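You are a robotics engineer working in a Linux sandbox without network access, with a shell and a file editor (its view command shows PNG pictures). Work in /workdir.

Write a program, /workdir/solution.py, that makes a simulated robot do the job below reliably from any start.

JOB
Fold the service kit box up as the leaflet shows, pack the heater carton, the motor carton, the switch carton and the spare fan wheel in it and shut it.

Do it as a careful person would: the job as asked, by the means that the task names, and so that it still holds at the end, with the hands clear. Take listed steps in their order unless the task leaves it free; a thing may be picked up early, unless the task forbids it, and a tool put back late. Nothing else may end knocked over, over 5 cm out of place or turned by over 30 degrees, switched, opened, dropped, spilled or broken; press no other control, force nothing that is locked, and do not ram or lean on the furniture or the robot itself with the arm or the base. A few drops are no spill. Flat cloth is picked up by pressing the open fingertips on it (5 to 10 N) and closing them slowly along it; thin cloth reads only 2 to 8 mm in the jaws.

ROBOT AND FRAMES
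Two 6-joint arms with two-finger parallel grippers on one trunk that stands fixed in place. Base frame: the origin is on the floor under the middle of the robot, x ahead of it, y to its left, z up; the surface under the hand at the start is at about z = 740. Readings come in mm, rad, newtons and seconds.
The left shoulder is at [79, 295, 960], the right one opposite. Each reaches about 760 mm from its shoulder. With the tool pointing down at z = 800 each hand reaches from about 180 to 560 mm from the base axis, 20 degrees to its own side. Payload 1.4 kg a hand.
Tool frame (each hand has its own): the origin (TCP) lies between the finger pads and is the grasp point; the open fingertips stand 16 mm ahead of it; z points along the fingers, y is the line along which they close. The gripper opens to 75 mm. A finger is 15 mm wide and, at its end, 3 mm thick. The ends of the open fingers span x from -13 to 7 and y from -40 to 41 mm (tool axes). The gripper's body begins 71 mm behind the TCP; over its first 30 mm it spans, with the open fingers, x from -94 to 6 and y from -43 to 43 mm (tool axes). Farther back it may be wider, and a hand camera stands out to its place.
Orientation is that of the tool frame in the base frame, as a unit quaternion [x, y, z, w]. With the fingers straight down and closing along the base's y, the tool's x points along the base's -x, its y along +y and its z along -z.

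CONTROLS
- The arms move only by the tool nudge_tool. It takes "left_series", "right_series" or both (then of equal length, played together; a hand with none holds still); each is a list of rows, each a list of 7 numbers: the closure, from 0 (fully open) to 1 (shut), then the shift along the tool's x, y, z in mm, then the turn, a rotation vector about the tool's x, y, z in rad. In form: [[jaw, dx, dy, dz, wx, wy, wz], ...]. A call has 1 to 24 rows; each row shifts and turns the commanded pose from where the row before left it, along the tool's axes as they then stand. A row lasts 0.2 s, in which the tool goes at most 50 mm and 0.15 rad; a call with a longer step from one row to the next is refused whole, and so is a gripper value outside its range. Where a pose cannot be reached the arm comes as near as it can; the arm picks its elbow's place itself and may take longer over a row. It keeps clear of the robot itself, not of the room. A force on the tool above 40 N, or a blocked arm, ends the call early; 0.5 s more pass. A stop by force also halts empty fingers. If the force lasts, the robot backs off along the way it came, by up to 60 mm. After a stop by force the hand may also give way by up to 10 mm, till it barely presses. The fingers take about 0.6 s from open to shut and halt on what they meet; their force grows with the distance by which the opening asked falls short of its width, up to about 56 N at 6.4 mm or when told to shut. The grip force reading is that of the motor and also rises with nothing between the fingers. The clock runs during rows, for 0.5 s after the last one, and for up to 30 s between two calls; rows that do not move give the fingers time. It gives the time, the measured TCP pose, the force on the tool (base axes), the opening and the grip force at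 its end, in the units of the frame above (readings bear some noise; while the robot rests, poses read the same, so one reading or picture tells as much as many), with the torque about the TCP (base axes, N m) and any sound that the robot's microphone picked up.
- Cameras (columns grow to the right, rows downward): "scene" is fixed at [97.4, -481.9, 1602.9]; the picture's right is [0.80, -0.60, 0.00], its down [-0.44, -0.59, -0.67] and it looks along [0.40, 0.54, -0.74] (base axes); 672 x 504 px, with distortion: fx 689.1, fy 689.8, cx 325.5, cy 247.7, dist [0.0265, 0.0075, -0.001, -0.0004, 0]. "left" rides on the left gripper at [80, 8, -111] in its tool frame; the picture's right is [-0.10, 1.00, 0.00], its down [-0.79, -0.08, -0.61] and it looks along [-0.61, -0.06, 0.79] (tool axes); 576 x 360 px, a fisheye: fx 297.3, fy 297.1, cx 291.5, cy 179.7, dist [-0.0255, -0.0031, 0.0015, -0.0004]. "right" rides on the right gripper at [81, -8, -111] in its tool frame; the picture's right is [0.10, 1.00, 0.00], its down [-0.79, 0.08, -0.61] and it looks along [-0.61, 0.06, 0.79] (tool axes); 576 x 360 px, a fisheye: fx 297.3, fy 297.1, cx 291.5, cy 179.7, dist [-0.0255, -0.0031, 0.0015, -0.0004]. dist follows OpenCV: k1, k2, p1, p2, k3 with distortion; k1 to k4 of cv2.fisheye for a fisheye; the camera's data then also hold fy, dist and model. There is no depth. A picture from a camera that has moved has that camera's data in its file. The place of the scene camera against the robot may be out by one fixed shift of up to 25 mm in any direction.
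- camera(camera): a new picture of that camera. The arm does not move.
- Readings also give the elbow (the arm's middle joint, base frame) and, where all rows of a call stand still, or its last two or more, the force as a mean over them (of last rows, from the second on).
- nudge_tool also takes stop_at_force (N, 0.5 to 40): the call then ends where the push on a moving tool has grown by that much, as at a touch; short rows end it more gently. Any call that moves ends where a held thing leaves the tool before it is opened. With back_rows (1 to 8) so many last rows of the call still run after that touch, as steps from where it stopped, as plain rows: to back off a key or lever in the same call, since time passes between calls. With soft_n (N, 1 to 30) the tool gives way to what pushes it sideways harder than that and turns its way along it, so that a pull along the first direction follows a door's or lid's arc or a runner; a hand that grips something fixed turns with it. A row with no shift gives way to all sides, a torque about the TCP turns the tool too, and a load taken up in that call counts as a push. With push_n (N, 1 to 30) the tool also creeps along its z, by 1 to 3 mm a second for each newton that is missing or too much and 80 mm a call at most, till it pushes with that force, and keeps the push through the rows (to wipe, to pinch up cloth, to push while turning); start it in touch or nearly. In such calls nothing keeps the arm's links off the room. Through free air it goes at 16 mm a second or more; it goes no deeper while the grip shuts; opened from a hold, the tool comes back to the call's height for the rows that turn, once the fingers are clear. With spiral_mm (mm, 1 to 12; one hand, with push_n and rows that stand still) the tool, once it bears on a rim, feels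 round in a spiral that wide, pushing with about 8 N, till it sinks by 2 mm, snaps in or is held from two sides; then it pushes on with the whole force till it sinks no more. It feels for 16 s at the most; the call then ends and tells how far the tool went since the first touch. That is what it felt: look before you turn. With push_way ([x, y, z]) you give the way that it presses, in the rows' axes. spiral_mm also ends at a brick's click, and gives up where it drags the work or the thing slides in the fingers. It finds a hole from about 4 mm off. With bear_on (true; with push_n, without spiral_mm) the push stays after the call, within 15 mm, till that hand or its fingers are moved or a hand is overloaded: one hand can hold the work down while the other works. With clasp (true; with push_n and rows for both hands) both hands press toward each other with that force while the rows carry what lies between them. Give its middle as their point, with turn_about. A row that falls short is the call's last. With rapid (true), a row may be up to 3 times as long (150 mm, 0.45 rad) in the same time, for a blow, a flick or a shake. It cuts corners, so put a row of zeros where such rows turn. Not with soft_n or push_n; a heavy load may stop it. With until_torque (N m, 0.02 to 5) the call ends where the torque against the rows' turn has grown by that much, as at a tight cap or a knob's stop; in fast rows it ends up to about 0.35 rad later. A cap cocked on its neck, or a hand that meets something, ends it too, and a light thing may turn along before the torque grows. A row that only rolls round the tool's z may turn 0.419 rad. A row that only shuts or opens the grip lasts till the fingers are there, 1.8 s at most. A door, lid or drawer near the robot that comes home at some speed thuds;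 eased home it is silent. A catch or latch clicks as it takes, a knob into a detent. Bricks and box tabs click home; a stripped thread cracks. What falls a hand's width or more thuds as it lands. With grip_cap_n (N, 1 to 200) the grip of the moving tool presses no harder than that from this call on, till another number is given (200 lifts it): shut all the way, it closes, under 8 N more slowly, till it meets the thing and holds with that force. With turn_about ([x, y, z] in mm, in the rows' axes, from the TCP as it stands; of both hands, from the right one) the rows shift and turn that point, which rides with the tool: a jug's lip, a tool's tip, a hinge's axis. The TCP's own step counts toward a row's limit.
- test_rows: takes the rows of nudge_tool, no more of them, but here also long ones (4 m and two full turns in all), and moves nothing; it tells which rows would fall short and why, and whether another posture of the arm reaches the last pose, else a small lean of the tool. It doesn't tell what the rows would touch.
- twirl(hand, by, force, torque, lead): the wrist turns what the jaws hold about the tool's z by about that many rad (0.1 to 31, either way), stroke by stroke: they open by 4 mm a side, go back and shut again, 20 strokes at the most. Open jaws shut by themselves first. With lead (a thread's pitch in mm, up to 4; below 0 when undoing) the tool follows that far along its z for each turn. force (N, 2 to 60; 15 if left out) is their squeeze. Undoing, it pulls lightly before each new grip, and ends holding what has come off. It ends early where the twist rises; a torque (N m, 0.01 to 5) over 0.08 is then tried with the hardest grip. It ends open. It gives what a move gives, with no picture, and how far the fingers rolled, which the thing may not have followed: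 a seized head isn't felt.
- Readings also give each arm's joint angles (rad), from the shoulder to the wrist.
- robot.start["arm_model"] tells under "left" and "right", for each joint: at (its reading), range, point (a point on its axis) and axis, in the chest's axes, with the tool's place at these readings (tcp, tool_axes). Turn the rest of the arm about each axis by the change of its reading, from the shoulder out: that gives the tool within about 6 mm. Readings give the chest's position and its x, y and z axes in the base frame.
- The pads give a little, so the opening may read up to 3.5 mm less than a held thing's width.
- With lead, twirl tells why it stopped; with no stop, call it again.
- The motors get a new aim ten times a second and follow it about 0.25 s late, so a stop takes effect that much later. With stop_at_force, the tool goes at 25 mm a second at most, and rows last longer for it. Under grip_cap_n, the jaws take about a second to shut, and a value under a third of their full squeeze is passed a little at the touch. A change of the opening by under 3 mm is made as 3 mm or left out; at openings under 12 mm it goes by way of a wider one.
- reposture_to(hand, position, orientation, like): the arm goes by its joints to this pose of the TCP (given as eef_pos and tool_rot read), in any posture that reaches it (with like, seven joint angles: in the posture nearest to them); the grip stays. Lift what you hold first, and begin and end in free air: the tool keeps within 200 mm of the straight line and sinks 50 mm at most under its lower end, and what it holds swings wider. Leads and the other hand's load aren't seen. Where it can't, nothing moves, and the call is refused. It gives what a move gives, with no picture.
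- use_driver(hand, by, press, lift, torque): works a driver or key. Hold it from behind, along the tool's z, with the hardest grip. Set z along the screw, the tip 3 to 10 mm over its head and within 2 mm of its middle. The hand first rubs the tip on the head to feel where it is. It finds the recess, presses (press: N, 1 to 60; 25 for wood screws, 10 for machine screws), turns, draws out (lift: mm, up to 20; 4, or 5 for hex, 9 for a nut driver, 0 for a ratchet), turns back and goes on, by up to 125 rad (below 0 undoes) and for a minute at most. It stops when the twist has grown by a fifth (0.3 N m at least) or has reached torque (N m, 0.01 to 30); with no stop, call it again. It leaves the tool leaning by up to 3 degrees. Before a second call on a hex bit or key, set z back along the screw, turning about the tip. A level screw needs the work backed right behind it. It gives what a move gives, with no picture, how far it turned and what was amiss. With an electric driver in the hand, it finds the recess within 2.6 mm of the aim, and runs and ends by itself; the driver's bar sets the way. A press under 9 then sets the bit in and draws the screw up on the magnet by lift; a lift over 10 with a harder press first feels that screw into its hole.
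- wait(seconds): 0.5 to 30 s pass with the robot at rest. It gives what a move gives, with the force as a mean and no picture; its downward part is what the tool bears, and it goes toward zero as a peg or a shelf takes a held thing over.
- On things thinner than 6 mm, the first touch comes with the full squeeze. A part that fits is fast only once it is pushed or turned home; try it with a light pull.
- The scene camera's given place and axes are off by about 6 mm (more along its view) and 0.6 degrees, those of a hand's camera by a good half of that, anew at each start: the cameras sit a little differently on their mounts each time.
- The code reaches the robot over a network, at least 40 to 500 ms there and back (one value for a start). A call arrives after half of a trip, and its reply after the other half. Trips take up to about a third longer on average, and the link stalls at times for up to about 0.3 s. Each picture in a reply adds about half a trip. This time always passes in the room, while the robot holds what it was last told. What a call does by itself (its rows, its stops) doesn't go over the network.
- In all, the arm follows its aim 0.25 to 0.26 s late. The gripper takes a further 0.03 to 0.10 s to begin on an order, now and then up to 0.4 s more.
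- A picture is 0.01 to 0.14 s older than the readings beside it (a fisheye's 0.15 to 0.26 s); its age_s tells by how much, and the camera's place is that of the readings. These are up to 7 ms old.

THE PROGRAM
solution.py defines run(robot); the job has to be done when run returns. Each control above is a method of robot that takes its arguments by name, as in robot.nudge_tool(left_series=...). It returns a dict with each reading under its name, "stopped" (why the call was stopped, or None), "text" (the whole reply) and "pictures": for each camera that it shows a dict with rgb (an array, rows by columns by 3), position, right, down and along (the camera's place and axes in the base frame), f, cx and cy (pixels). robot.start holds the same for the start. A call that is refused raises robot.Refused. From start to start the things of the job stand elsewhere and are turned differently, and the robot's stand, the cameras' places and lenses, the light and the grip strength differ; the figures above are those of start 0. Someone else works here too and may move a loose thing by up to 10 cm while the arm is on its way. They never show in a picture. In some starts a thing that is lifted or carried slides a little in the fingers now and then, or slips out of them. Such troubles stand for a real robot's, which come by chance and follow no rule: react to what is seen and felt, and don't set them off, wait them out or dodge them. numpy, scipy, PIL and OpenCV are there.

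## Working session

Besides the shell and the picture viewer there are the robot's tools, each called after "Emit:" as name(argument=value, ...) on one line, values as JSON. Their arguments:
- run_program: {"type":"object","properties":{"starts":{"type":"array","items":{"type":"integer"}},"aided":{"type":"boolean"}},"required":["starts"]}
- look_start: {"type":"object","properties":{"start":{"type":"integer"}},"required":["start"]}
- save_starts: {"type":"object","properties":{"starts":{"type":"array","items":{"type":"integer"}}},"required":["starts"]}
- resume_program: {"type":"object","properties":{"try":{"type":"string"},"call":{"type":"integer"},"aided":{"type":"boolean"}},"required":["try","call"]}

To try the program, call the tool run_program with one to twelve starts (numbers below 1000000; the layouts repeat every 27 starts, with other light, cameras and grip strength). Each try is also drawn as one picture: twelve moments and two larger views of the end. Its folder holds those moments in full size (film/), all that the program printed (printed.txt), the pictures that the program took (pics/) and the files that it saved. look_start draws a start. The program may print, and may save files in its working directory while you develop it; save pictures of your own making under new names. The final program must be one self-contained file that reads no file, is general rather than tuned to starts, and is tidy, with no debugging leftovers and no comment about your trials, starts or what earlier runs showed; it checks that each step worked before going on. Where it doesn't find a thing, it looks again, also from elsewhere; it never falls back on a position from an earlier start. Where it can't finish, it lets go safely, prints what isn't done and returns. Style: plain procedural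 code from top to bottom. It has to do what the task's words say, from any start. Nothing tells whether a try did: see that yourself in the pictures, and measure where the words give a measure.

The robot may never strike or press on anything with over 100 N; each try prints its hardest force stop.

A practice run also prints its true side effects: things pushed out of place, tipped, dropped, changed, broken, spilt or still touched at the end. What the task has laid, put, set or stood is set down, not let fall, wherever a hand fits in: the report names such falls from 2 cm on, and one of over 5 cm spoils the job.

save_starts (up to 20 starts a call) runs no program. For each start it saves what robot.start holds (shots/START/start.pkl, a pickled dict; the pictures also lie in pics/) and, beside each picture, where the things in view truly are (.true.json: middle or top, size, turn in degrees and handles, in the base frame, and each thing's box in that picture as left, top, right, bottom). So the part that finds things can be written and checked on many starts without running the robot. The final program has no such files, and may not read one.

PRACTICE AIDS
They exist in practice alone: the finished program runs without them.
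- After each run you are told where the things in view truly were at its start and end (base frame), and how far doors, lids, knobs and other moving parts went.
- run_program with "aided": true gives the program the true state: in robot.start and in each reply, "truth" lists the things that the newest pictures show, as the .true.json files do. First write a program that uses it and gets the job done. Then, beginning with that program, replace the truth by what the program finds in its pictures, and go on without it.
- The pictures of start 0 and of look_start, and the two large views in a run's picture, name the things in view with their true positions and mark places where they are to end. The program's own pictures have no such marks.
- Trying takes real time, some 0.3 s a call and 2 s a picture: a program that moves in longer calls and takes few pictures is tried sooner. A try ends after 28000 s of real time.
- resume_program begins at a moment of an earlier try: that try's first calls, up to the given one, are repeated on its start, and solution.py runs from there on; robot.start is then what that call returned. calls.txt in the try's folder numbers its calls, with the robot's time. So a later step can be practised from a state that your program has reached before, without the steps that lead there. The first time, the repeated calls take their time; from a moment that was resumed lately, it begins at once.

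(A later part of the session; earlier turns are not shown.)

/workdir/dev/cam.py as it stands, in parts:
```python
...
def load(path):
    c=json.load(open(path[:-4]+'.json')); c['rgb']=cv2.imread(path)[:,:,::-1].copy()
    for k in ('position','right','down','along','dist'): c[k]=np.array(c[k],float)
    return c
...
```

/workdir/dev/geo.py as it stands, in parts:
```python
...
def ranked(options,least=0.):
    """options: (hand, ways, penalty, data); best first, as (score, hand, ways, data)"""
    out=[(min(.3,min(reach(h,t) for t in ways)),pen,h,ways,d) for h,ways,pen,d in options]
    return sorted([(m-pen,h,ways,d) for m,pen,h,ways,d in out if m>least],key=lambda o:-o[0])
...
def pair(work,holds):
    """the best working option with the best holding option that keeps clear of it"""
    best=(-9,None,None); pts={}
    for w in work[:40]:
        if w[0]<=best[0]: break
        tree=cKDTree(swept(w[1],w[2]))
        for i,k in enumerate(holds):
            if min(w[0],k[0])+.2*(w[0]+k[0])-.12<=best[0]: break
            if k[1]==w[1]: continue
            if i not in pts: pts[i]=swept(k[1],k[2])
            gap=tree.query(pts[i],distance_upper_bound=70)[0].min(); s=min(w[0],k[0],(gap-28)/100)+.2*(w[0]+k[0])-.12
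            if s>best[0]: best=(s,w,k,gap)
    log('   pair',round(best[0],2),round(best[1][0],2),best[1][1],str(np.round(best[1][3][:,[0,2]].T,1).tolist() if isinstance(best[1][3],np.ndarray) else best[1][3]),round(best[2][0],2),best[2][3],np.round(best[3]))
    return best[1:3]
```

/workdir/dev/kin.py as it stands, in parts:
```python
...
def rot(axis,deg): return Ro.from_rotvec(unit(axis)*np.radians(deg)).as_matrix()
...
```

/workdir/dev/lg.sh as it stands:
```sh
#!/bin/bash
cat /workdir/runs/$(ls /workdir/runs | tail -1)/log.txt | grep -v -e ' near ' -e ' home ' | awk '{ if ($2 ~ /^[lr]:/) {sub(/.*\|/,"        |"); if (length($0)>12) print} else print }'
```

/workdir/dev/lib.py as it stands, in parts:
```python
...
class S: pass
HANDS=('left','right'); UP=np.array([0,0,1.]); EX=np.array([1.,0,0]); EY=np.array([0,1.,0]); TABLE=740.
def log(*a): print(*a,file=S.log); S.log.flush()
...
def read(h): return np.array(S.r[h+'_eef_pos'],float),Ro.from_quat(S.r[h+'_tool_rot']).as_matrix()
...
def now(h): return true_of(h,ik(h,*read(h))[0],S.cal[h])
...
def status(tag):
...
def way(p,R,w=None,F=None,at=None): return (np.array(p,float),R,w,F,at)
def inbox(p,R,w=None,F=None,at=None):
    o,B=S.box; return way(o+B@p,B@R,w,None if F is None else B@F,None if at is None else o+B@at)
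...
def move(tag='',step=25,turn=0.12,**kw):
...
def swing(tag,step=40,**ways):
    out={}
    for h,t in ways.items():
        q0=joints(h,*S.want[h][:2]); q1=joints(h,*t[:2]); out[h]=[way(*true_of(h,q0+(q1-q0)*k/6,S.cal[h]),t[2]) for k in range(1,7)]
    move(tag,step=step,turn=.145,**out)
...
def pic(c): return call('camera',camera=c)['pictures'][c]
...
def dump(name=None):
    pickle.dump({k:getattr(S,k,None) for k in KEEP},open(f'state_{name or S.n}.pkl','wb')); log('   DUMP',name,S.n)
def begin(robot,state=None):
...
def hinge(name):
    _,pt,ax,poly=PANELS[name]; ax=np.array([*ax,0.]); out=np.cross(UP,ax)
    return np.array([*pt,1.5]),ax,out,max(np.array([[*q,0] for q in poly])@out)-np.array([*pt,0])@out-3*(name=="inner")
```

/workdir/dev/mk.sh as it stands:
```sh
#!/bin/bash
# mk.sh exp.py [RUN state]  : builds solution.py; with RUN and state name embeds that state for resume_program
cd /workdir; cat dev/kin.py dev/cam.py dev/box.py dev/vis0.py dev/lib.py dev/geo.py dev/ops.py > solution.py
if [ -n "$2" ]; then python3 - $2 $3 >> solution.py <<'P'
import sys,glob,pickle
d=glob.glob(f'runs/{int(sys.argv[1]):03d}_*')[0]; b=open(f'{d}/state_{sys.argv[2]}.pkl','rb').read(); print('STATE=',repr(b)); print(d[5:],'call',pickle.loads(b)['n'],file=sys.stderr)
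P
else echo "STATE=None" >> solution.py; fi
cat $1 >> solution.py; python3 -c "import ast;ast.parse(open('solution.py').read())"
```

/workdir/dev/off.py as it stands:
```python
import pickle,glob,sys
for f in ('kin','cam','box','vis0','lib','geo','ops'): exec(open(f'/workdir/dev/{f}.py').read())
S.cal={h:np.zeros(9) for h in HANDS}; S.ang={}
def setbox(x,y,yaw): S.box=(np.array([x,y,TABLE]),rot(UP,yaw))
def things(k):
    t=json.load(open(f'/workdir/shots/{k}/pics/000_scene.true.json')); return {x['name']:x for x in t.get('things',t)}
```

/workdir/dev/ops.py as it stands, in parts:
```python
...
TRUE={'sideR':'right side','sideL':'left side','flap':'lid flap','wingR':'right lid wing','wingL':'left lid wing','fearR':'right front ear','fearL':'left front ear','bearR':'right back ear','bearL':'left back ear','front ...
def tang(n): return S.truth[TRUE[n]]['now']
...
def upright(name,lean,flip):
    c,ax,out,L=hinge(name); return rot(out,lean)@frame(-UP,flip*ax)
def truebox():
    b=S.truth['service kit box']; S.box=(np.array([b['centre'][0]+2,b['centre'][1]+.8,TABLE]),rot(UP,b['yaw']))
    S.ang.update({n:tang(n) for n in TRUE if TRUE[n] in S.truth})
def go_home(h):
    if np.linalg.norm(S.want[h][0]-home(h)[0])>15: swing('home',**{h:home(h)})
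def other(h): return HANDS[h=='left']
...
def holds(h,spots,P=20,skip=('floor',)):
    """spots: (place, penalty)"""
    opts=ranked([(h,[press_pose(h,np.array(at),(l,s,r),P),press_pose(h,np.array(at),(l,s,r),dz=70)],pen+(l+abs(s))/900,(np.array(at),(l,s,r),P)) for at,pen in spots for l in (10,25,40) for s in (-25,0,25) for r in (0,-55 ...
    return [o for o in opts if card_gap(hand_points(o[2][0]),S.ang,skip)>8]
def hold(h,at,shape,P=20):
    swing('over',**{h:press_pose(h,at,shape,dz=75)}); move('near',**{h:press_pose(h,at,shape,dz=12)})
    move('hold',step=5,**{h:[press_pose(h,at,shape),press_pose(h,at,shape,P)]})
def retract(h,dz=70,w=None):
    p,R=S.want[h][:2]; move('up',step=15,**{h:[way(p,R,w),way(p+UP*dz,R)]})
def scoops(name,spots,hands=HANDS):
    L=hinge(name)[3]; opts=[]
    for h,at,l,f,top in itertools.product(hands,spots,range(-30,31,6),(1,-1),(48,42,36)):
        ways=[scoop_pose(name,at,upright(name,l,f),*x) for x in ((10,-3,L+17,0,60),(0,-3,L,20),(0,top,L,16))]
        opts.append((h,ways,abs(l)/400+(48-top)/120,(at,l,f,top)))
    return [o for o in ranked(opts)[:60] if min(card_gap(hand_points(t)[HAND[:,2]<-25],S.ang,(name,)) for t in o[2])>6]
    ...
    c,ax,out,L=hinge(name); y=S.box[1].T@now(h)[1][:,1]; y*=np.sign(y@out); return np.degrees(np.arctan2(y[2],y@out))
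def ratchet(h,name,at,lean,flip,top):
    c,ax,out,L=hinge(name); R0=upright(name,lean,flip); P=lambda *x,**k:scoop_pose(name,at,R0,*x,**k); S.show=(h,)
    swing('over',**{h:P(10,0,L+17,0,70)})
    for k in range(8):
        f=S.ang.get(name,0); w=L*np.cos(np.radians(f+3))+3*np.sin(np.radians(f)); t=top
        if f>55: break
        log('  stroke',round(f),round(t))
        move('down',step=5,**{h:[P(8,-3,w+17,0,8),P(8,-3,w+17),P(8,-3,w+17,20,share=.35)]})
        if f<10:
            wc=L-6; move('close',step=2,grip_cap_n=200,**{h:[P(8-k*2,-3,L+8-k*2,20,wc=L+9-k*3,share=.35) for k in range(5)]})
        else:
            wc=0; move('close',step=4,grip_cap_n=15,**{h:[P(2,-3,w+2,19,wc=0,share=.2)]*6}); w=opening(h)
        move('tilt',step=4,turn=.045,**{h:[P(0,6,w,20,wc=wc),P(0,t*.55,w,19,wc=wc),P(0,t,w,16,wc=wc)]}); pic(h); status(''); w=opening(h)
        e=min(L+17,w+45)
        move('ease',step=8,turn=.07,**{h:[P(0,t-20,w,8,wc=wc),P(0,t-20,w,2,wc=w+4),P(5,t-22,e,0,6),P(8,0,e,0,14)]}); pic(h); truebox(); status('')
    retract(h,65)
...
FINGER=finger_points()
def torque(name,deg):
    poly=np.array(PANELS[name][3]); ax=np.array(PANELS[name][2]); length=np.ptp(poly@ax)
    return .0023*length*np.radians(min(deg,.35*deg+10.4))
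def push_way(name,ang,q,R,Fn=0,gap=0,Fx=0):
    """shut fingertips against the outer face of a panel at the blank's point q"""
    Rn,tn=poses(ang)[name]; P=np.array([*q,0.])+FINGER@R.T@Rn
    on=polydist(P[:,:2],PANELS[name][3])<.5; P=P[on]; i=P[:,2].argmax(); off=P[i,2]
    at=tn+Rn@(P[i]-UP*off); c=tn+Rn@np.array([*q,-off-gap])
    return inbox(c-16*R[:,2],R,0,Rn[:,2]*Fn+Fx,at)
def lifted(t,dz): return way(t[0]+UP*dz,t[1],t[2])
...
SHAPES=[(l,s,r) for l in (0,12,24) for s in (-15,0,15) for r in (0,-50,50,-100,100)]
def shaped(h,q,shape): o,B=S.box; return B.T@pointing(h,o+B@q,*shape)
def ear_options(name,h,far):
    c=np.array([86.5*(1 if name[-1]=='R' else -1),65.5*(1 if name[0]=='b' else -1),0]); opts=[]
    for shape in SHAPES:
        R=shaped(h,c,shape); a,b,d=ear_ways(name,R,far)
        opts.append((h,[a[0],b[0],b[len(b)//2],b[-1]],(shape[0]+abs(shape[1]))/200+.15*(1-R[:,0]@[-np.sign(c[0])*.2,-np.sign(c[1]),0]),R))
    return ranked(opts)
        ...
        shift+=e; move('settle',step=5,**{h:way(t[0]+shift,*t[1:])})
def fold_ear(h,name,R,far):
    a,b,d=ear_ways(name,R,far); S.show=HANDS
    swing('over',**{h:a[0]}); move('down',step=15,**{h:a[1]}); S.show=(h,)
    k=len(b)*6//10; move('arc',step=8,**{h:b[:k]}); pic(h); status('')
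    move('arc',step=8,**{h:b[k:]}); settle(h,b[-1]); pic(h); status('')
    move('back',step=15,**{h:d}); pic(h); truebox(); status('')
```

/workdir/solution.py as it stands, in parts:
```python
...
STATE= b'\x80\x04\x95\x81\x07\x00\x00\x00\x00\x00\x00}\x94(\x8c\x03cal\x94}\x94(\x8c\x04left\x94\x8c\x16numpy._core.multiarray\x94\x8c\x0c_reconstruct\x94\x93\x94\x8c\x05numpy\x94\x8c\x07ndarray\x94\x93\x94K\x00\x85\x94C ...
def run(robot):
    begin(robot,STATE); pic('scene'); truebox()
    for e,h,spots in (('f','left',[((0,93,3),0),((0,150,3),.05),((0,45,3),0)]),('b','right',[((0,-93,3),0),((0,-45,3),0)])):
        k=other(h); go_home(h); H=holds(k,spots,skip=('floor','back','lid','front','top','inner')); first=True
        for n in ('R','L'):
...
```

View /workdir/v/s.png

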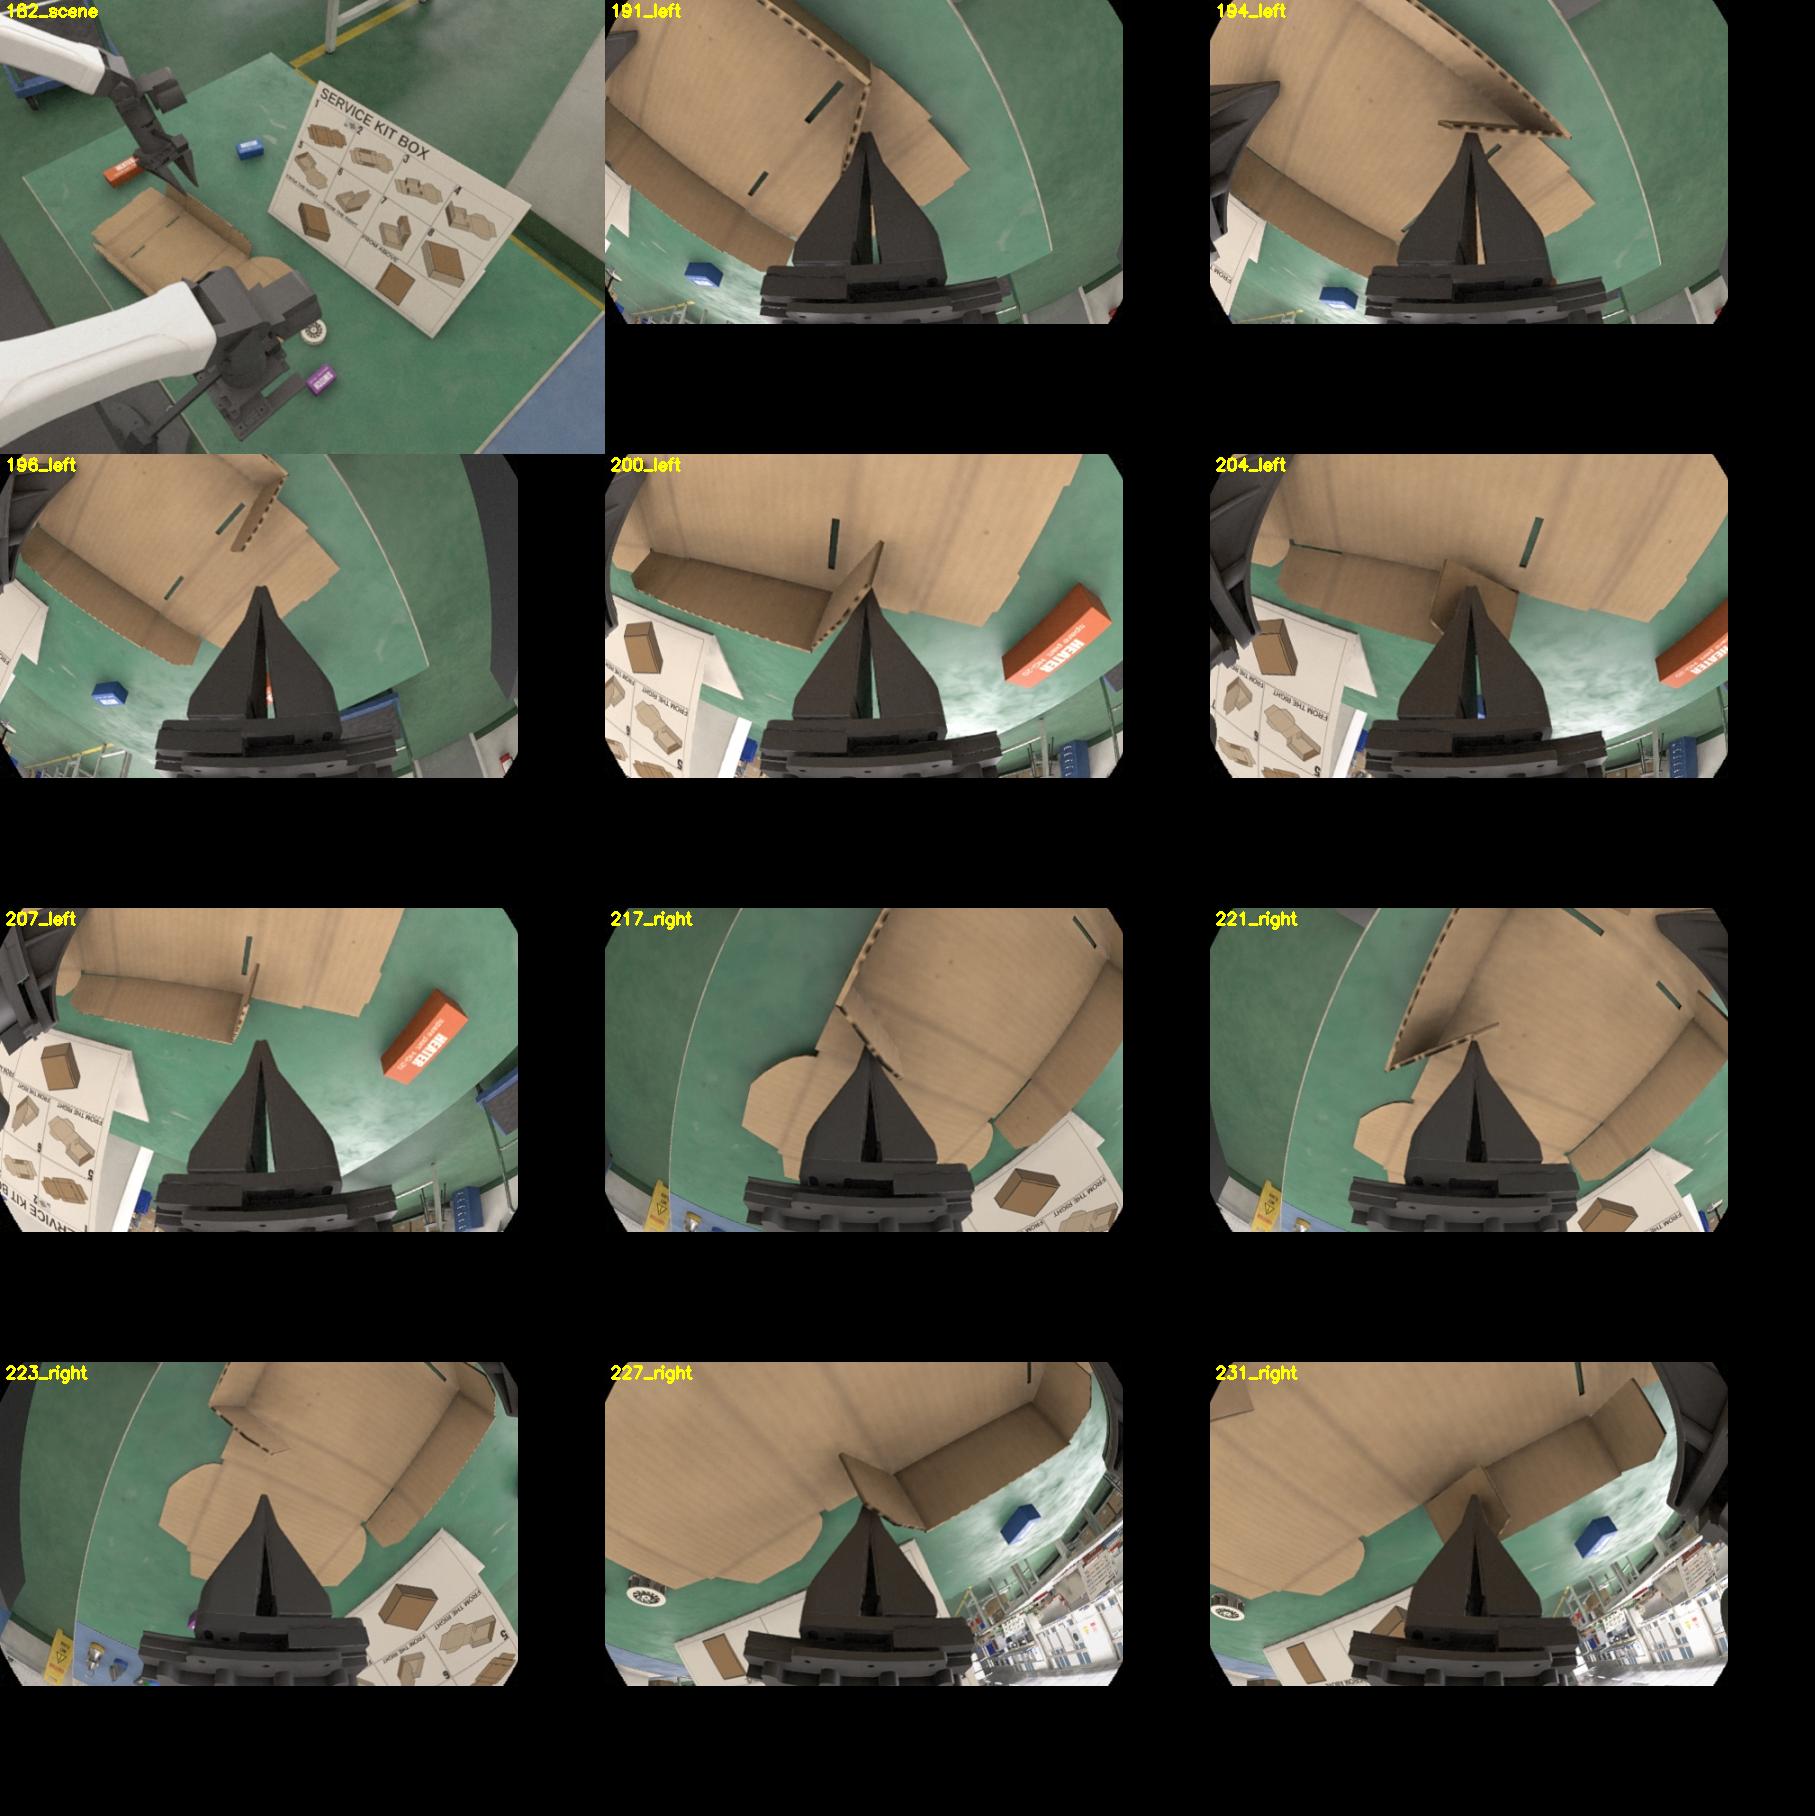

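```bash
cd /workdir
cat > /tmp/c.py <<'E'
import numpy as np
from scipy.optimize import fsolve
r=np.radians
def tau(t,m): 
    rest=max(0,.65*(max(t,m)-16)); return t-rest
def geo(t,rho):
    a=np.cumsum(t); d=[np.array([-np.cos(r(x)),np.sin(r(x))]) for x in a]
    p0=np.array([-69,1.5]); p1=p0+49*d[0]; p2=p1+7*d[1]; c=p2+rho*d[2]
    return [p0,p1,p2],c,d[2],p2+45*d[2]
for mu in (0,.3):
  print('mu',mu)
  for t1 in (5,15,30,45,60,75,88):
    def f(x):
        P,c,d,_=geo([t1,x[0],x[1]],30); n=np.array([d[1],-d[0]]); F=x[2]*(n+mu*d)
        M=[((c-p)[1]*F[0]-(c-p)[0]*F[1])/1000 for p in P]
        return [M[0]-.4*r(tau(t1,0)),M[1]-.38*r(tau(x[0],0)),M[2]-.38*r(tau(x[1],52))]
    x=fsolve(f,[t1/3,30,2]); P,c,d,e=geo([t1,*x[:2]],30); print(t1,np.round(x,1),np.round(c),np.round(e))
E
python3 /tmp/c.py
```

```text
mu 0
5 [ 2.4 25.4  0.4] [-150.   23.] [-163.   31.]
15 [ 7.6 29.7  1.4] [-141.   41.] [-150.   52.]
30 [11.1 32.7  2. ] [-125.   59.] [-129.   74.]
45 [14.7 35.7  2.7] [-104.   72.] [-103.   87.]
60 [24.1 40.   3.8] [-77.  76.] [-69.  88.]
75 [20.8 40.3  4. ] [-59.  77.] [-49.  87.]
88 [18.2 40.6  4.3] [-44.  74.] [-31.  82.]
mu 0.3
5 [ 2.2 25.2  0.4] [-150.   23.] [-163.   31.]
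15 [ 6.9 28.9  1.2] [-142.   40.] [-151.   52.]
30 [ 9.7 31.3  1.7] [-127.   59.] [-131.   73.]
45 [12.5 33.5  2.2] [-107.   72.] [-107.   87.]
60 [15.4 36.   2.8] [-84.  79.] [-79.  93.]
75 [34.1 41.7  4.1] [-53.  70.] [-40.  77.]
88 [31.5 42.   4.3] [-39.  66.] [-25.  71.]/tmp/c.py:17: RuntimeWarning: The iteration is not making good progress, as measured by the 
 improvement from the last five Jacobian evaluations.
  x=fsolve(f,[t1/3,30,2]); P,c,d,e=geo([t1,*x[:2]],30); print(t1,np.round(x,1),np.round(c),np.round(e))
/tmp/c.py:17: RuntimeWarning: The iteration is not making good progress, as measured by the 
 improvement from the last ten iterations.
  x=fsolve(f,[t1/3,30,2]); P,c,d,e=geo([t1,*x[:2]],30); print(t1,np.round(x,1),np.round(c),np.round(e))
```

```bash
cd /workdir; python3 - <<'E'
s=open('dev/ops.py').read()
s=s.replace("def push_way(name,ang,q,R,Fn=0,gap=0,Fx=0):","def push_way(name,ang,q,R,Fn=0,gap=0,Fx=0,shape=FINGER):").replace("P=np.array([*q,0.])+FINGER@R.T@Rn","P=np.array([*q,0.])+shape@R.T@Rn")
s=s.replace("def ratchet(h,name,at,lean,flip,top):","def ratchet(h,name,at,lean,flip,top,goal=55):").replace("if f>55: break","if f>goal: break")
s=s.replace("S.ang.update({n:tang(n) for n in TRUE if TRUE[n] in S.truth})","S.ang.update({n:tang(n) for n in TRUE if TRUE[n] in S.truth})")
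s+='''
def fold_ways(name,at,R,far):
    c,ax,out,L=hinge(name); r=L-9; q=(np.array([*at,0])+out*r)[:2]; f=S.ang[name]; A=lambda th:{**S.ang,name:th}
    first=push_way(name,A(f),q,R,gap=12)
    arc=[push_way(name,A(th),q,R,torque(name,th)/r*1000*min(1,(th-f)/(th-.65*(th-16)))) for th in np.linspace(f,far,int((far-f)/12)+2)]
    rest=.65*(far-16); back=[push_way(name,A(far+(rest-far)*k),q,R,torque(name,far)/r*1000*max(0,.8-k),g) for k,g in ((.33,0),(.66,2),(1,10))]
    return [lifted(first,70),first],arc,back+[lifted(back[-1],60)]
def fold_options(name,spots,far,hands=HANDS):
    opts=[]; out=hinge(name)[2]
    for h,at,shape in itertools.product(hands,spots,SHAPES):
        R=shaped(h,np.array([*at,0]),shape); a,b,d=fold_ways(name,at,R,far)
        opts.append((h,[a[0],b[0],b[len(b)//2],b[-1]],(shape[0]+abs(shape[1]))/200+.1*(1+R[:,0]@out),(at,R)))
    return ranked(opts)
def fold(h,name,at,R,far):
    a,b,d=fold_ways(name,at,R,far); S.show=HANDS
    swing('over',**{h:a[0]}); move('down',step=15,**{h:a[1]}); S.show=(h,)
    k=len(b)*6//10; move('arc',step=8,**{h:b[:k]}); pic(h); status('')
    move('arc',step=8,**{h:b[k:]}); pic(h); status('')
    move('back',step=12,**{h:d}); pic(h); truebox(); status('')
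def roll_ways(R0,x):
    ax=-EX; out=-EY; ways=[]; f=S.ang['inner']+S.ang['top']
    for t1,t2,t3,tilt,w in ((0,0,f,45,0),(15,8,30,45,0),(30,11,33,45,0),(45,15,36,45,20),(60,22,39,45,45),(75,28,41,43,50),(88,33,43,40,50),(88,45,50,28,-5),(88,58,60,15,-3),(88,70,72,8,-1),(89,82,84,0,-.01),(90,90,90,0,-.01)):
        ang={**S.ang,'front':t1,'top':t2,'inner':t3}; T=rot(ax,-tilt); R=T@R0; rho=30 if t1 else 37
        shape=FINGER*[1,1,1] if w>=0 else np.c_[FINGER[:,0],np.where(FINGER[:,1]*(R0[:,1]@out)>0,0,FINGER[:,1]),FINGER[:,2]]
        t=push_way('inner',ang,(x,-125-rho),R,torque('inner',t2)/.037,shape=shape); o,B=S.box
        a=B.T@(t[0]-o)+16*R[:,2]; F=B.T@t[3]
        if w<0: w=(a[1]+70.5-w)/np.cos(np.radians(tilt)); F[1]=max(F[1],0)+2
        ways.append(inbox(a+T@out*w/2-16*R[:,2],R,w,F,a))
    first=way(ways[0][0]+S.box[1]@[0,-18,0],*ways[0][1:3])
    return [lifted(first,60),first],ways
def roll_options(hands=HANDS):
    opts=[]
    for h,l,f in itertools.product(hands,range(-24,25,8),(1,-1)):
        R0=upright('inner',l,f); a,b=roll_ways(R0,4*R0[0,0]); opts.append((h,[a[1],b[3],b[6],b[8],b[-1]],abs(l)/200,R0))
    return ranked(opts)
def roll(h,R0):
    a,b=roll_ways(R0,4*R0[0,0]); S.show=HANDS
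    swing('over',**{h:a[0]}); move('down',step=8,**{h:a[1]}); S.show=(h,)
    for part in (b[:3],b[3:7],b[7:9],b[9:]): move('roll',step=6,turn=.08,grip_cap_n=200,**{h:part}); pic(h); status('')
    t=b[-1]; move('squeeze',**{h:[way(*t[:2],0,*t[3:])]*4}); pic(h); status('')
    retract(h,70,30); pic(h); truebox(); status('')
'''
open('dev/ops.py','w').write(s)
E
cat > dev/e1.py <<'E'
FLAT=('floor','back','lid','front','top')
def run(robot):
    begin(robot,STATE); pic('scene'); truebox()
    o=[x for x in scoops('inner',[(15,-125),(-15,-125),(0,-125)],('left',))]; sc,h,_,d=o[0]; log('=== scoop',sc,d); go_home(other(h)); ratchet(h,'inner',*d[:3],min(d[3],42),15)
    dump('lift')
    for name,s in (('sideR',1),('sideL',-1)):
        H=sum([holds(k,[((-s*45,y,3),abs(y)/1000) for y in (-45,0,45)]+[((-s*30,93,3),.1),((-s*30,-93,3),.1)],skip=FLAT) for k in HANDS],[]); H.sort(key=lambda o:-o[0])
        w,hk=pair(fold_options(name,[(s*86.5,y) for y in (-35,0,35)],150),H); log('=== side',name)
        go_home(w[1]); hold(hk[1],*hk[3]); fold(w[1],name,*w[3],150); go_home(w[1]); retract(hk[1]); go_home(hk[1])
    dump('sides')
    for e,h,spots in (('b','right',[((0,-93,3),0),((0,-45,3),0)]),('f','left',[((0,93,3),0),((0,150,3),.05),((0,45,3),0)])):
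        k=other(h); go_home(h); H=holds(k,spots,skip=FLAT); first=True
        for n in ('R','L'):
            name=e+'ear'+n; w,hk=pair(ear_options(name,h,145),H); log('=== ear',name)
            if first: hold(k,*hk[3]); H=[hk]; first=False
            fold_ear(h,name,w[3],145)
        retract(k)
    dump('ears')
    w,hk=pair(roll_options(('left',)),holds('right',[((x,y,3),abs(x)/1000) for x in (-30,0,30) for y in (10,25)])); go_home('left'); hold('right',*hk[3]); roll('left',w[3]); retract('right'); dump('tray')
E
sed -i 's/move(.arc.,step=8,\*\*{h:b\[k:\]}); settle(h,b\[-1\]); pic/move("arc",step=8,**{h:b[k:]}); pic/' dev/ops.py
cat > /tmp/t.py <<'E'
exec(open('/workdir/dev/off.py').read())
import time
st=pickle.load(open('/workdir/runs/032_start5/state_sideL.pkl','rb'))
for k,v in st.items(): setattr(S,k,v)
S.log=sys.stdout
FLAT=('floor','back','lid','front','top')
print([ (round(o[0],2),o[3]) for o in scoops('inner',[(15,-125),(-15,-125),(0,-125)],('left',))[:3]])
S.ang['inner']=23
for name,s in (('sideR',1),('sideL',-1)):
    t=time.time()
    H=sum([holds(k,[((-s*45,y,3),abs(y)/1000) for y in (-45,0,45)]+[((-s*30,93,3),.1),((-s*30,-93,3),.1)],skip=FLAT) for k in HANDS],[]); H.sort(key=lambda o:-o[0])
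    w,hk=pair(fold_options(name,[(s*86.5,y) for y in (-35,0,35)],150),H); print(time.time()-t)
S.ang.update(sideR=85,sideL=85,fearR=80,fearL=80,bearR=80,bearL=80)
w,hk=pair(roll_options(('left',)),holds('right',[((x,y,3),abs(x)/1000) for x in (-30,0,30) for y in (10,25)]))
o,B=S.box
for t in roll_ways(w[3],0)[1]: print(np.round(B.T@(t[4]-o)),np.round(B.T@(t[0]+16*t[1][:,2]-o)),round(t[2]),np.round(B.T@t[3],1))
E
python3 /tmp/t.py
```

```text
[(0.22, ((15, -125), -12, -1, 42)), (np.float64(0.21), ((15, -125), -18, -1, 48)), (0.2, ((15, -125), -18, -1, 42))]
   pair 0.17 0.27 right ((86.5, 35), array([[-0.69488228,  0.71912351,  0.        ],
       [ 0.71912351,  0.69488228,  0.        ],
       [ 0.        ,  0.        , -1.        ]])) 0.2 (array([-45, -45,   3]), (25, -25, 0), 20) 50.0
2.6301562786102295
   pair 0.15 0.19 left ((-86.5, -35), array([[ 0.96700126,  0.19611647, -0.16262504],
       [ 0.21796652, -0.96732116,  0.12953906],
       [-0.13190589, -0.16071125, -0.9781476 ]])) 0.19 (array([30, 93,  3]), (10, 0, -55), 20) 53.0
2.5139310359954834
   pair -0.03 0.17 left [[1.0, 0.0, 0.1], [0.1, 0.0, -1.0]] 0.23 (array([30, 25,  3]), (10, 25, -55), 20) 29.0
[   0. -163.    7.] [   0. -163.    7.] 0 [0. 0. 0.]
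[  -0. -145.   38.] [  -0. -145.   38.] 0 [0.  1.1 0.9]
[   0. -129.   58.] [   0. -129.   58.] 0 [-0.   1.9  0.5]
[  -0. -108.   72.] [  -0. -115.   65.] 20 [ 0.   2.7 -0.3]
[ -0. -81.  78.] [ -0. -97.  62.] 45 [ 0.   2.8 -1.7]
[ -0. -57.  75.] [ -0. -76.  58.] 50 [-0.   2.1 -2.9]
[ -0. -39.  68.] [ -0. -58.  52.] 50 [-0.   1.1 -3.8]
[ -0. -36.  56.] [ -0. -56.  46.] 45 [-0.   2.  -4.6]
[  0. -37.  43.] [  0. -55.  38.] 38 [-0.   2.  -4.9]
[ -0. -44.  31.] [ -0. -58.  29.] 28 [ 0.  2. -4.]
[  0. -54.  23.] [  0. -62.  23.] 17 [ 0.   2.  -1.8]
[  0. -61.  21.] [ -0. -66.  21.] 10 [-0.  2. -0.]
```

```bash
cd /workdir; sed -i 's/for s in (-25,0,25) for r/for s in (-40,-20,0,20,40) for r/' dev/ops.py; sed -i 's/str(np.round(best\[1\]\[3\]\[:,\[0,2\]\].T,1).tolist() if isinstance(best\[1\]\[3\],np.ndarray) else best\[1\]\[3\]),/np.round((S.box[1].T@best[1][2][0][1])[:,[0,2]].T,1).tolist(),/' dev/geo.py; python3 /tmp/t.py | head -6; dev/mk.sh dev/e1.py 32 sideL
```

```text
[(0.22, ((15, -125), -12, -1, 42)), (np.float64(0.21), ((15, -125), -18, -1, 48)), (0.2, ((15, -125), -18, -1, 42))]
   pair 0.18 0.21 right [[-0.7, 0.7, 0.0], [-0.2, -0.1, -1.0]] 0.22 (array([-45, -45,   3]), (10, -20, 0), 20) inf
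2.889371156692505
   pair 0.15 0.19 left [[1.0, 0.2, -0.1], [-0.2, 0.1, -1.0]] 0.19 (array([30, 93,  3]), (10, 0, -55), 20) 53.0
2.746586799621582
   pair -0.01 0.3 left [[1.0, -0.0, 0.0], [0.0, 0.7, -0.7]] 0.07 (array([ 0, 25,  3]), (25, 20, -55), 20) 31.0Exception ignored on flushing sys.stdout:
BrokenPipeError: [Errno 32] Broken pipe
032_start5 call 142
```

Emit:
resume_program(try="032_start5", call=142, aided=true)

```text
start 5: the program ran to its end; ended at 554 s after 98 calls; force stops 0; side effects: svc box inner is still touched; picture: runs/038_start5/film.png
truly, at the start (base frame, mm): service kit box middle [423.0, 6.0, 741.0], turned 172.0 degrees; heater carton middle [442.0, 275.0, 753.0], turned 2.0 degrees; service kit box inside top [422.0, 4.0, 743.0], turned 172.0 degrees; motor carton middle [692.0, 149.0, 753.0], turned -20.0 degrees; switch carton middle [465.0, -357.0, 751.0], turned -180.0 degrees; spare fan wheel middle [513.0, -282.0, 748.0], turned -163.0 degrees; service kit box right side middle [312.0, 20.0, 741.0], turned to 0.0 degrees (shut 90.0, open 0.0); service kit box right front ear middle [325.0, 114.0, 741.0], turned to -0.0 degrees (shut 90.0, open 0.0); service kit box right lid wing middle [299.0, -165.0, 741.0], turned to 0.0 degrees (shut 90.0, open 0.0); service kit box right back ear middle [300.0, -72.0, 741.0], turned to 0.0 degrees (shut 90.0, open 0.0); service kit box lid middle [399.0, -175.0, 741.0], turned to -0.0 degrees (shut 90.0, open 0.0); service kit box back wall middle [410.0, -87.0, 741.0], turned to -0.0 degrees (shut 90.0, open 0.0); service kit box front wall middle [435.0, 99.0, 741.0], turned to -0.0 degrees (shut 90.0, open 0.0); service kit box wall top middle [439.0,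 126.0, 741.0], turned to -0.0 degrees (shut 90.0, open 0.0); service kit box lid flap middle [388.0, -258.0, 741.0], turned to 0.0 degrees (shut 90.0, open 0.0); service kit box inner wall middle [442.0, 153.0, 741.0], turned to -0.0 degrees (shut 90.0, open 0.0)
truly, at the end (base frame, mm): service kit box middle [411.0, 16.0, 742.0], turned -169.0 degrees; heater carton middle [442.0, 275.0, 753.0], turned 2.0 degrees; service kit box inside top [412.0, 15.0, 743.0], turned -169.0 degrees; motor carton middle [692.0, 149.0, 753.0], turned -20.0 degrees; switch carton middle [465.0, -357.0, 751.0], turned -180.0 degrees; spare fan wheel middle [513.0, -282.0, 748.0], turned -163.0 degrees; service kit box inner wall middle [399.0, 79.0, 818.0], turned to 19.5 degrees (shut 90.0, open 0.0); service kit box wall top middle [397.0, 90.0, 794.0], turned to 14.5 degrees (shut 90.0, open 0.0); service kit box front wall middle [398.0, 87.0, 766.0], turned to 82.8 degrees (shut 90.0, open 0.0); service kit box right back ear middle [347.0, -68.0, 777.0], turned to 79.5 degrees (shut 90.0, open 0.0); service kit box right front ear middle [324.0, 67.0, 778.0], turned to 89.3 degrees (shut 90.0, open 0.0); service kit box right side middle [312.0, -2.0, 762.0], turned to 54.8 degrees (shut 90.0, open 0.0); service kit box left front ear middle [469.0, 95.0, 776.0], turned to 87.6 degrees (shut 90.0, open 0.0); service kit box back wall middle [429.0, -76.0, 741.0], turned to -0.0 degrees (shut 90.0, open 0.0); service kit box left back ear middle [496.0, -40.0, 775.0], turned to 78.4 degrees (shut 90.0, open 0.0); service kit box left side middle [507.0, 34.0, 764.0], turned to 64.0 degrees (shut 90.0, open 0.0)
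truly, parts that move: service kit box right side turns from 90 (shut) to 0 (open) degrees: 0 at the start, 0 to 80 on the way, 54.8 at the end; service kit box right front ear turns from 90 (shut) to 0 (open) degrees: -0 at the start, -0 to 153.3 on the way, 89.3 at the end; service kit box right lid wing turns from 90 (shut) to 0 (open) degrees: 0 at the start, 0 to 0.2 on the way, 0.2 at the end; service kit box right back ear turns from 90 (shut) to 0 (open) degrees: 0 at the start, 0 to 154.9 on the way, 79.5 at the end; service kit box lid turns from 90 (shut) to 0 (open) degrees: -0 at the start, -0 to 0.1 on the way, 0 at the end; service kit box back wall turns from 90 (shut) to 0 (open) degrees: -0 at the start, -0.9 to 4.5 on the way, -0 at the end; service kit box front wall turns from 90 (shut) to 0 (open) degrees: -0 at the start, -0.1 to 114.3 on the way, 82.8 at the end; service kit box wall top turns from 90 (shut) to 0 (open) degrees: -0 at the start, -0.4 to 31.1 on the way, 14.5 at the end
```

```bash
cd /workdir; dev/lg.sh | grep -v -e ' over ' -e ' up ' | cut -c1-170
```

```text
=== scoop 0.21999999999999997 ((15, -125), -12, -1, 42)
  stroke 0 42
#146 down l:[22,-155,-1] e[7,-6,-3] F[-2,1,16] o62 g0 |  
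#147 close l:[23,-154,-1] e[8,-6,-4] F[-1,-1,17] o43 g8 | 409 27 742 y-170 t0 
#148 tilt l:[19,-146,21] e[4,-4,1] F[4,-2,16] o42 g16 |  iwl=41 wt=3
#150 ease l:[16,-148,18] e[1,0,0] F[-2,2,0] o62 g0 | 409 25 742 y-169 t0 iwl=17
   DUMP lift 152
   pair 0.18 0.21 right [[-0.7, 0.7, 0.0], [-0.2, -0.1, -1.0]] 0.22 (array([-45, -45,   3]), (10, -20, 0), 20) inf
=== side sideR
#155 hold l:[-42,-49,0] e[3,-3,-5] F[2,0,18] o0 g46 | 409 25 741 y-169 t0 
#157 down l:[-42,-48,0] e[3,-3,-5] F[1,-1,18] o0 g46 r:[121,35,32] e[-1,0,3] F[2,4,1] o0 g45 |  
#158 arc r:[60,29,55] e[-23,-6,13] F[2,2,2] o0 g46 |  rs=69
#160 arc r:[49,38,17] e[-5,3,-8] F[2,1,1] o0 g46 |  
#162 back r:[106,36,99] e[0,1,-2] F[0,1,-2] o0 g46 |  rs=58
   pair 0.15 0.21 left [[1.0, 0.2, -0.1], [-0.2, 0.1, -1.0]] 0.19 (array([30, 93,  3]), (10, 0, -55), 20) 54.0
=== side sideL
#169 hold r:[33,97,1] e[3,4,-3] F[-1,1,19] o0 g46 | 409 25 741 y-169 t0 
#171 down l:[-124,-36,36] e[-1,-1,5] F[7,-3,1] o0 g46 r:[33,97,1] e[3,3,-3] F[0,0,19] o0 g46 |  
#172 arc l:[-67,-39,36] e[15,-4,-5] F[-8,4,0] o0 g46 |  ls=126
#174 arc l:[-43,-41,29] e[11,-6,4] F[-4,0,10] o0 g46 |  ls=142 lfe=-9 lbe=-10
#176 back l:[-106,-38,94] e[2,-3,-6] F[0,-1,-1] o0 g46 |  ls=65 lfe=-1 lbe=-1
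   DUMP sides 180
   pair 0.26 0.28 right [[0.3, -0.9, 0.0], [0.0, 0.0, -1.0]] 0.27 (array([  0, -93,   3]), (10, -20, 0), 20) 62.0
=== ear bearR
#183 hold l:[1,-97,0] e[2,-4,-4] F[0,0,17] o0 g46 |  
#185 down l:[1,-97,0] e[1,-4,-4] F[0,0,17] o0 g46 r:[129,107,0] e[-1,-1,3] F[-1,1,1] o0 g46 |  
#186 arc r:[66,89,38] e[1,-1,1] F[3,1,1] o0 g46 | 409 25 744 y-169 t2 fwl=2 rbe=60 bwl=-1 rs=80
#188 arc r:[82,32,36] e[7,-2,1] F[-4,-2,-1] o0 g46 | 409 25 742 y-169 t0 rbe=155 rs=58
#190 back r:[65,91,106] e[1,0,-2] F[0,1,-2] o0 g45 |  rbe=80
   pair -0.0 0.05 right [[0.9, -0.5, -0.1], [-0.3, -0.4, -0.9]] 0.27 (array([  0, -93,   3]), (10, -20, 0), 20) 53.0
=== ear bearL
#193 down l:[1,-97,0] e[1,-4,-4] F[0,0,17] o0 g46 r:[-129,106,10] e[-2,-1,5] F[3,0,1] o0 g46 |  
#194 arc r:[-59,81,33] e[0,-4,-1] F[-3,1,0] o0 g46 | 409 25 744 y-169 t2 fwl=2 lbe=71 bwl=-1 ls=80
#196 arc r:[-81,29,39] e[-7,-4,6] F[0,1,0] o0 g46 | 409 25 742 y-169 t0 lbe=153 ls=63
#198 back r:[-58,87,101] e[1,-1,-4] F[3,0,-1] o0 g46 |  lbe=79 ls=64
   pair 0.22 0.24 left [[0.7, 0.7, 0.0], [0.0, 0.0, -1.0]] 0.27 (array([ 0, 93,  3]), (10, 20, 0), 20) inf
=== ear fearR
#204 hold r:[0,95,2] e[0,2,-3] F[-2,1,18] o0 g45 | 409 25 741 y-169 t0 
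#206 down l:[141,-106,-2] e[0,1,7] F[0,-1,8] o0 g42 r:[1,95,2] e[1,2,-3] F[-1,1,17] o0 g46 |  
#207 arc l:[66,-89,38] e[1,2,1] F[2,-3,0] o0 g41 | 409 25 747 y-169 t5 rfe=58 bwl=4 rs=80
#209 arc l:[81,-32,36] e[5,2,1] F[0,-1,1] o0 g41 | 409 25 741 y-169 t0 rfe=153 rs=58
#211 back l:[66,-93,105] e[1,-1,-3] F[0,1,-1] o0 g42 |  rfe=79
   pair 0.11 0.16 left [[1.0, 0.3, -0.1], [-0.2, 0.1, -1.0]] 0.27 (array([ 0, 93,  3]), (10, 20, 0), 20) 42.0
=== ear fearL
#214 down l:[-128,-108,9] e[-1,-1,4] F[0,1,1] o0 g42 r:[1,95,2] e[1,2,-3] F[0,1,18] o0 g46 |  
#215 arc l:[-60,-89,32] e[2,0,-3] F[1,0,0] o0 g42 | 409 25 746 y-169 t4 bwl=4 lfe=58 ls=87
#217 arc l:[-84,-29,38] e[-10,4,4] F[4,-3,1] o0 g42 | 409 25 741 y-169 t0 lfe=158 ls=61
#219 back l:[-58,-92,102] e[2,-2,-4] F[4,-2,-1] o0 g42 |  lfe=81
   DUMP ears 221
   pair -0.01 0.26 left [[1.0, -0.0, 0.0], [0.0, 0.7, -0.7]] 0.18 (array([30, 25,  3]), (25, 40, 0), 20) 30.0
#225 hold l:[52,-318,175] e[2,2,1] F[0,0,0] o75 g0 | 409 25 741 y-169 t0 
#227 down l:[5,-184,3] e[1,-2,2] F[1,0,1] o0 g40 r:[30,27,2] e[0,2,-4] F[0,2,18] o0 g46 |  
#228 roll l:[4,-133,54] e[0,-4,-4] F[0,-3,-4] o0 g41 |  iwl=34 wt=10 fwl=23
#230 roll l:[7,-64,49] e[3,-6,-2] F[5,-4,4] o50 g0 |  wt=8 iwl=28 fwl=100 rfe=113 rs=60 lfe=117 ls=65
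#232 roll l:[7,-49,47] e[3,6,9] F[2,0,8] o37 g1 |  wt=26 iwl=38 fwl=109 rs=59 rfe=143 lfe=148 ls=62
#234 roll l:[4,-42,49] e[0,22,29] F[1,-1,9] o10 g1 |  wt=31 iwl=32 fwl=113 rs=57 rfe=151 lfe=152 ls=57
#236 squeeze l:[4,-40,50] e[0,24,29] F[0,1,11] o0 g46 |  wt=28 iwl=28 fwl=114 rs=54 ls=55
   DUMP tray 240
```

```bash
cd /workdir
python3 - <<'E'
s=open('dev/ops.py').read()
s=s.replace("def fold_ear(","""def trace(tag,h,ways,per=1,gain=.8,pics=(),**kw):
    shift=np.zeros(3)
    for i in range(0,len(ways),per):
        part=ways[i:i+per]; move(tag,**{h:[way(t[0]+shift,*t[1:]) for t in part]},**kw)
        e=part[-1][0]-now(h)[0]; shift=shift+gain*e; shift*=min(1,30/np.linalg.norm(shift))
        log('        | err',np.round(-S.box[1].T@e).astype(int).tolist(),'shift',np.round(S.box[1].T@shift).astype(int).tolist())
        if pics: pic(h); status('')
    return shift
def fold_ear(""")
s=s.replace("r=L-9; q=(np.array([*at,0])+out*r)[:2]","r=L-18; q=(np.array([*at,0])+out*r)[:2]")
s=s.replace("torque(name,th)/r*1000*min(1,(th-f)/(th-.65*(th-16))))","torque(name,th)/np.interp(th,[90,115],[L,r])*850*min(1,(th-f)/(th-.65*(th-16))))")
s=s.replace("""    k=len(b)*6//10; move('arc',step=8,**{h:b[:k]}); pic(h); status('')
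    move('arc',step=8,**{h:b[k:]}); pic(h); status('')
    move('back',step=12""","""    trace('arc',h,b+b[-1:],per=2 if len(b)%2 else 2,step=8,pics=True)
    move('back',step=12""")
s=s.replace("((0,0,f,45,0),(15,8,30,45,0),(30,11,33,45,0),(45,15,36,45,20),(60,22,39,45,45),(75,28,41,43,50),(88,33,43,40,50),(88,45,50,28,-5),(88,58,60,15,-3),(88,70,72,8,-1),(89,82,84,0,-.01),(90,90,90,0,-.01))",
"((0,0,f,45,0),(15,5,f+8,45,0),(30,9,f+12,45,0),(45,13,f+15,45,20),(60,18,f+18,45,45),(72,26,f+21,43,60),(80,36,56,38,-12),(83,48,61,26,-6),(86,60,68,14,-3),(88,72,77,6,-1),(89,83,85,0,-.01),(90,90,90,0,-.01))")
s=s.replace("rho=30 if t1 else 37","rho=np.interp(t1+t2,[0,40,90,130,160],[34,34,39,38,32])")
s=s.replace("torque('inner',t2)/.037","torque('inner',t2)/(rho+7)*1000")
s=s.replace("for part in (b[:3],b[3:7],b[7:9],b[9:]): move('roll',step=6,turn=.08,grip_cap_n=200,**{h:part}); pic(h); status('')","trace('roll',h,b,step=6,turn=.08,grip_cap_n=200,pics=True,gain=.7)")
s=s.replace("t=b[-1]; move('squeeze'","t=S.want[h]; move('squeeze'")
open('dev/ops.py','w').write(s)
s=open('dev/e1.py').read()
s=s.replace("min(d[3],42),15","min(d[3],42),25")
open('dev/e1.py','w').write(s)
E
python3 /tmp/t.py | tail -12; dev/mk.sh dev/e1.py 38 lift
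```

```text
[  -0. -161.    4.] [  -0. -161.    4.] 0 [0. 0. 0.]
[   0. -148.   40.] [   0. -148.   40.] 0 [0.  0.6 0.5]
[   0. -130.   62.] [   0. -130.   62.] 0 [-0.   1.4  0.4]
[   0. -107.   78.] [   0. -114.   71.] 20 [ 0.   2.  -0.2]
[ -0. -79.  85.] [ -0. -95.  69.] 45 [-0.   2.2 -1.2]
[ -0. -54.  80.] [ -0. -76.  60.] 60 [ 0.   1.7 -2.2]
[  0. -37.  63.] [  0. -60.  45.] 58 [ 0.   2.5 -3.3]
[ -0. -33.  49.] [ -0. -55.  38.] 48 [-0.   2.  -3.9]
[ -0. -37.  36.] [ -0. -55.  32.] 38 [ 0.   2.  -4.1]
[ -0. -45.  27.] [ -0. -58.  25.] 26 [-0.   2.  -3.3]
[  0. -54.  21.] [  0. -62.  21.] 16 [-0.   2.  -1.5]
[  0. -61.  19.] [  0. -66.  19.] 10 [-0.  2. -0.]038_start5 call 152
```

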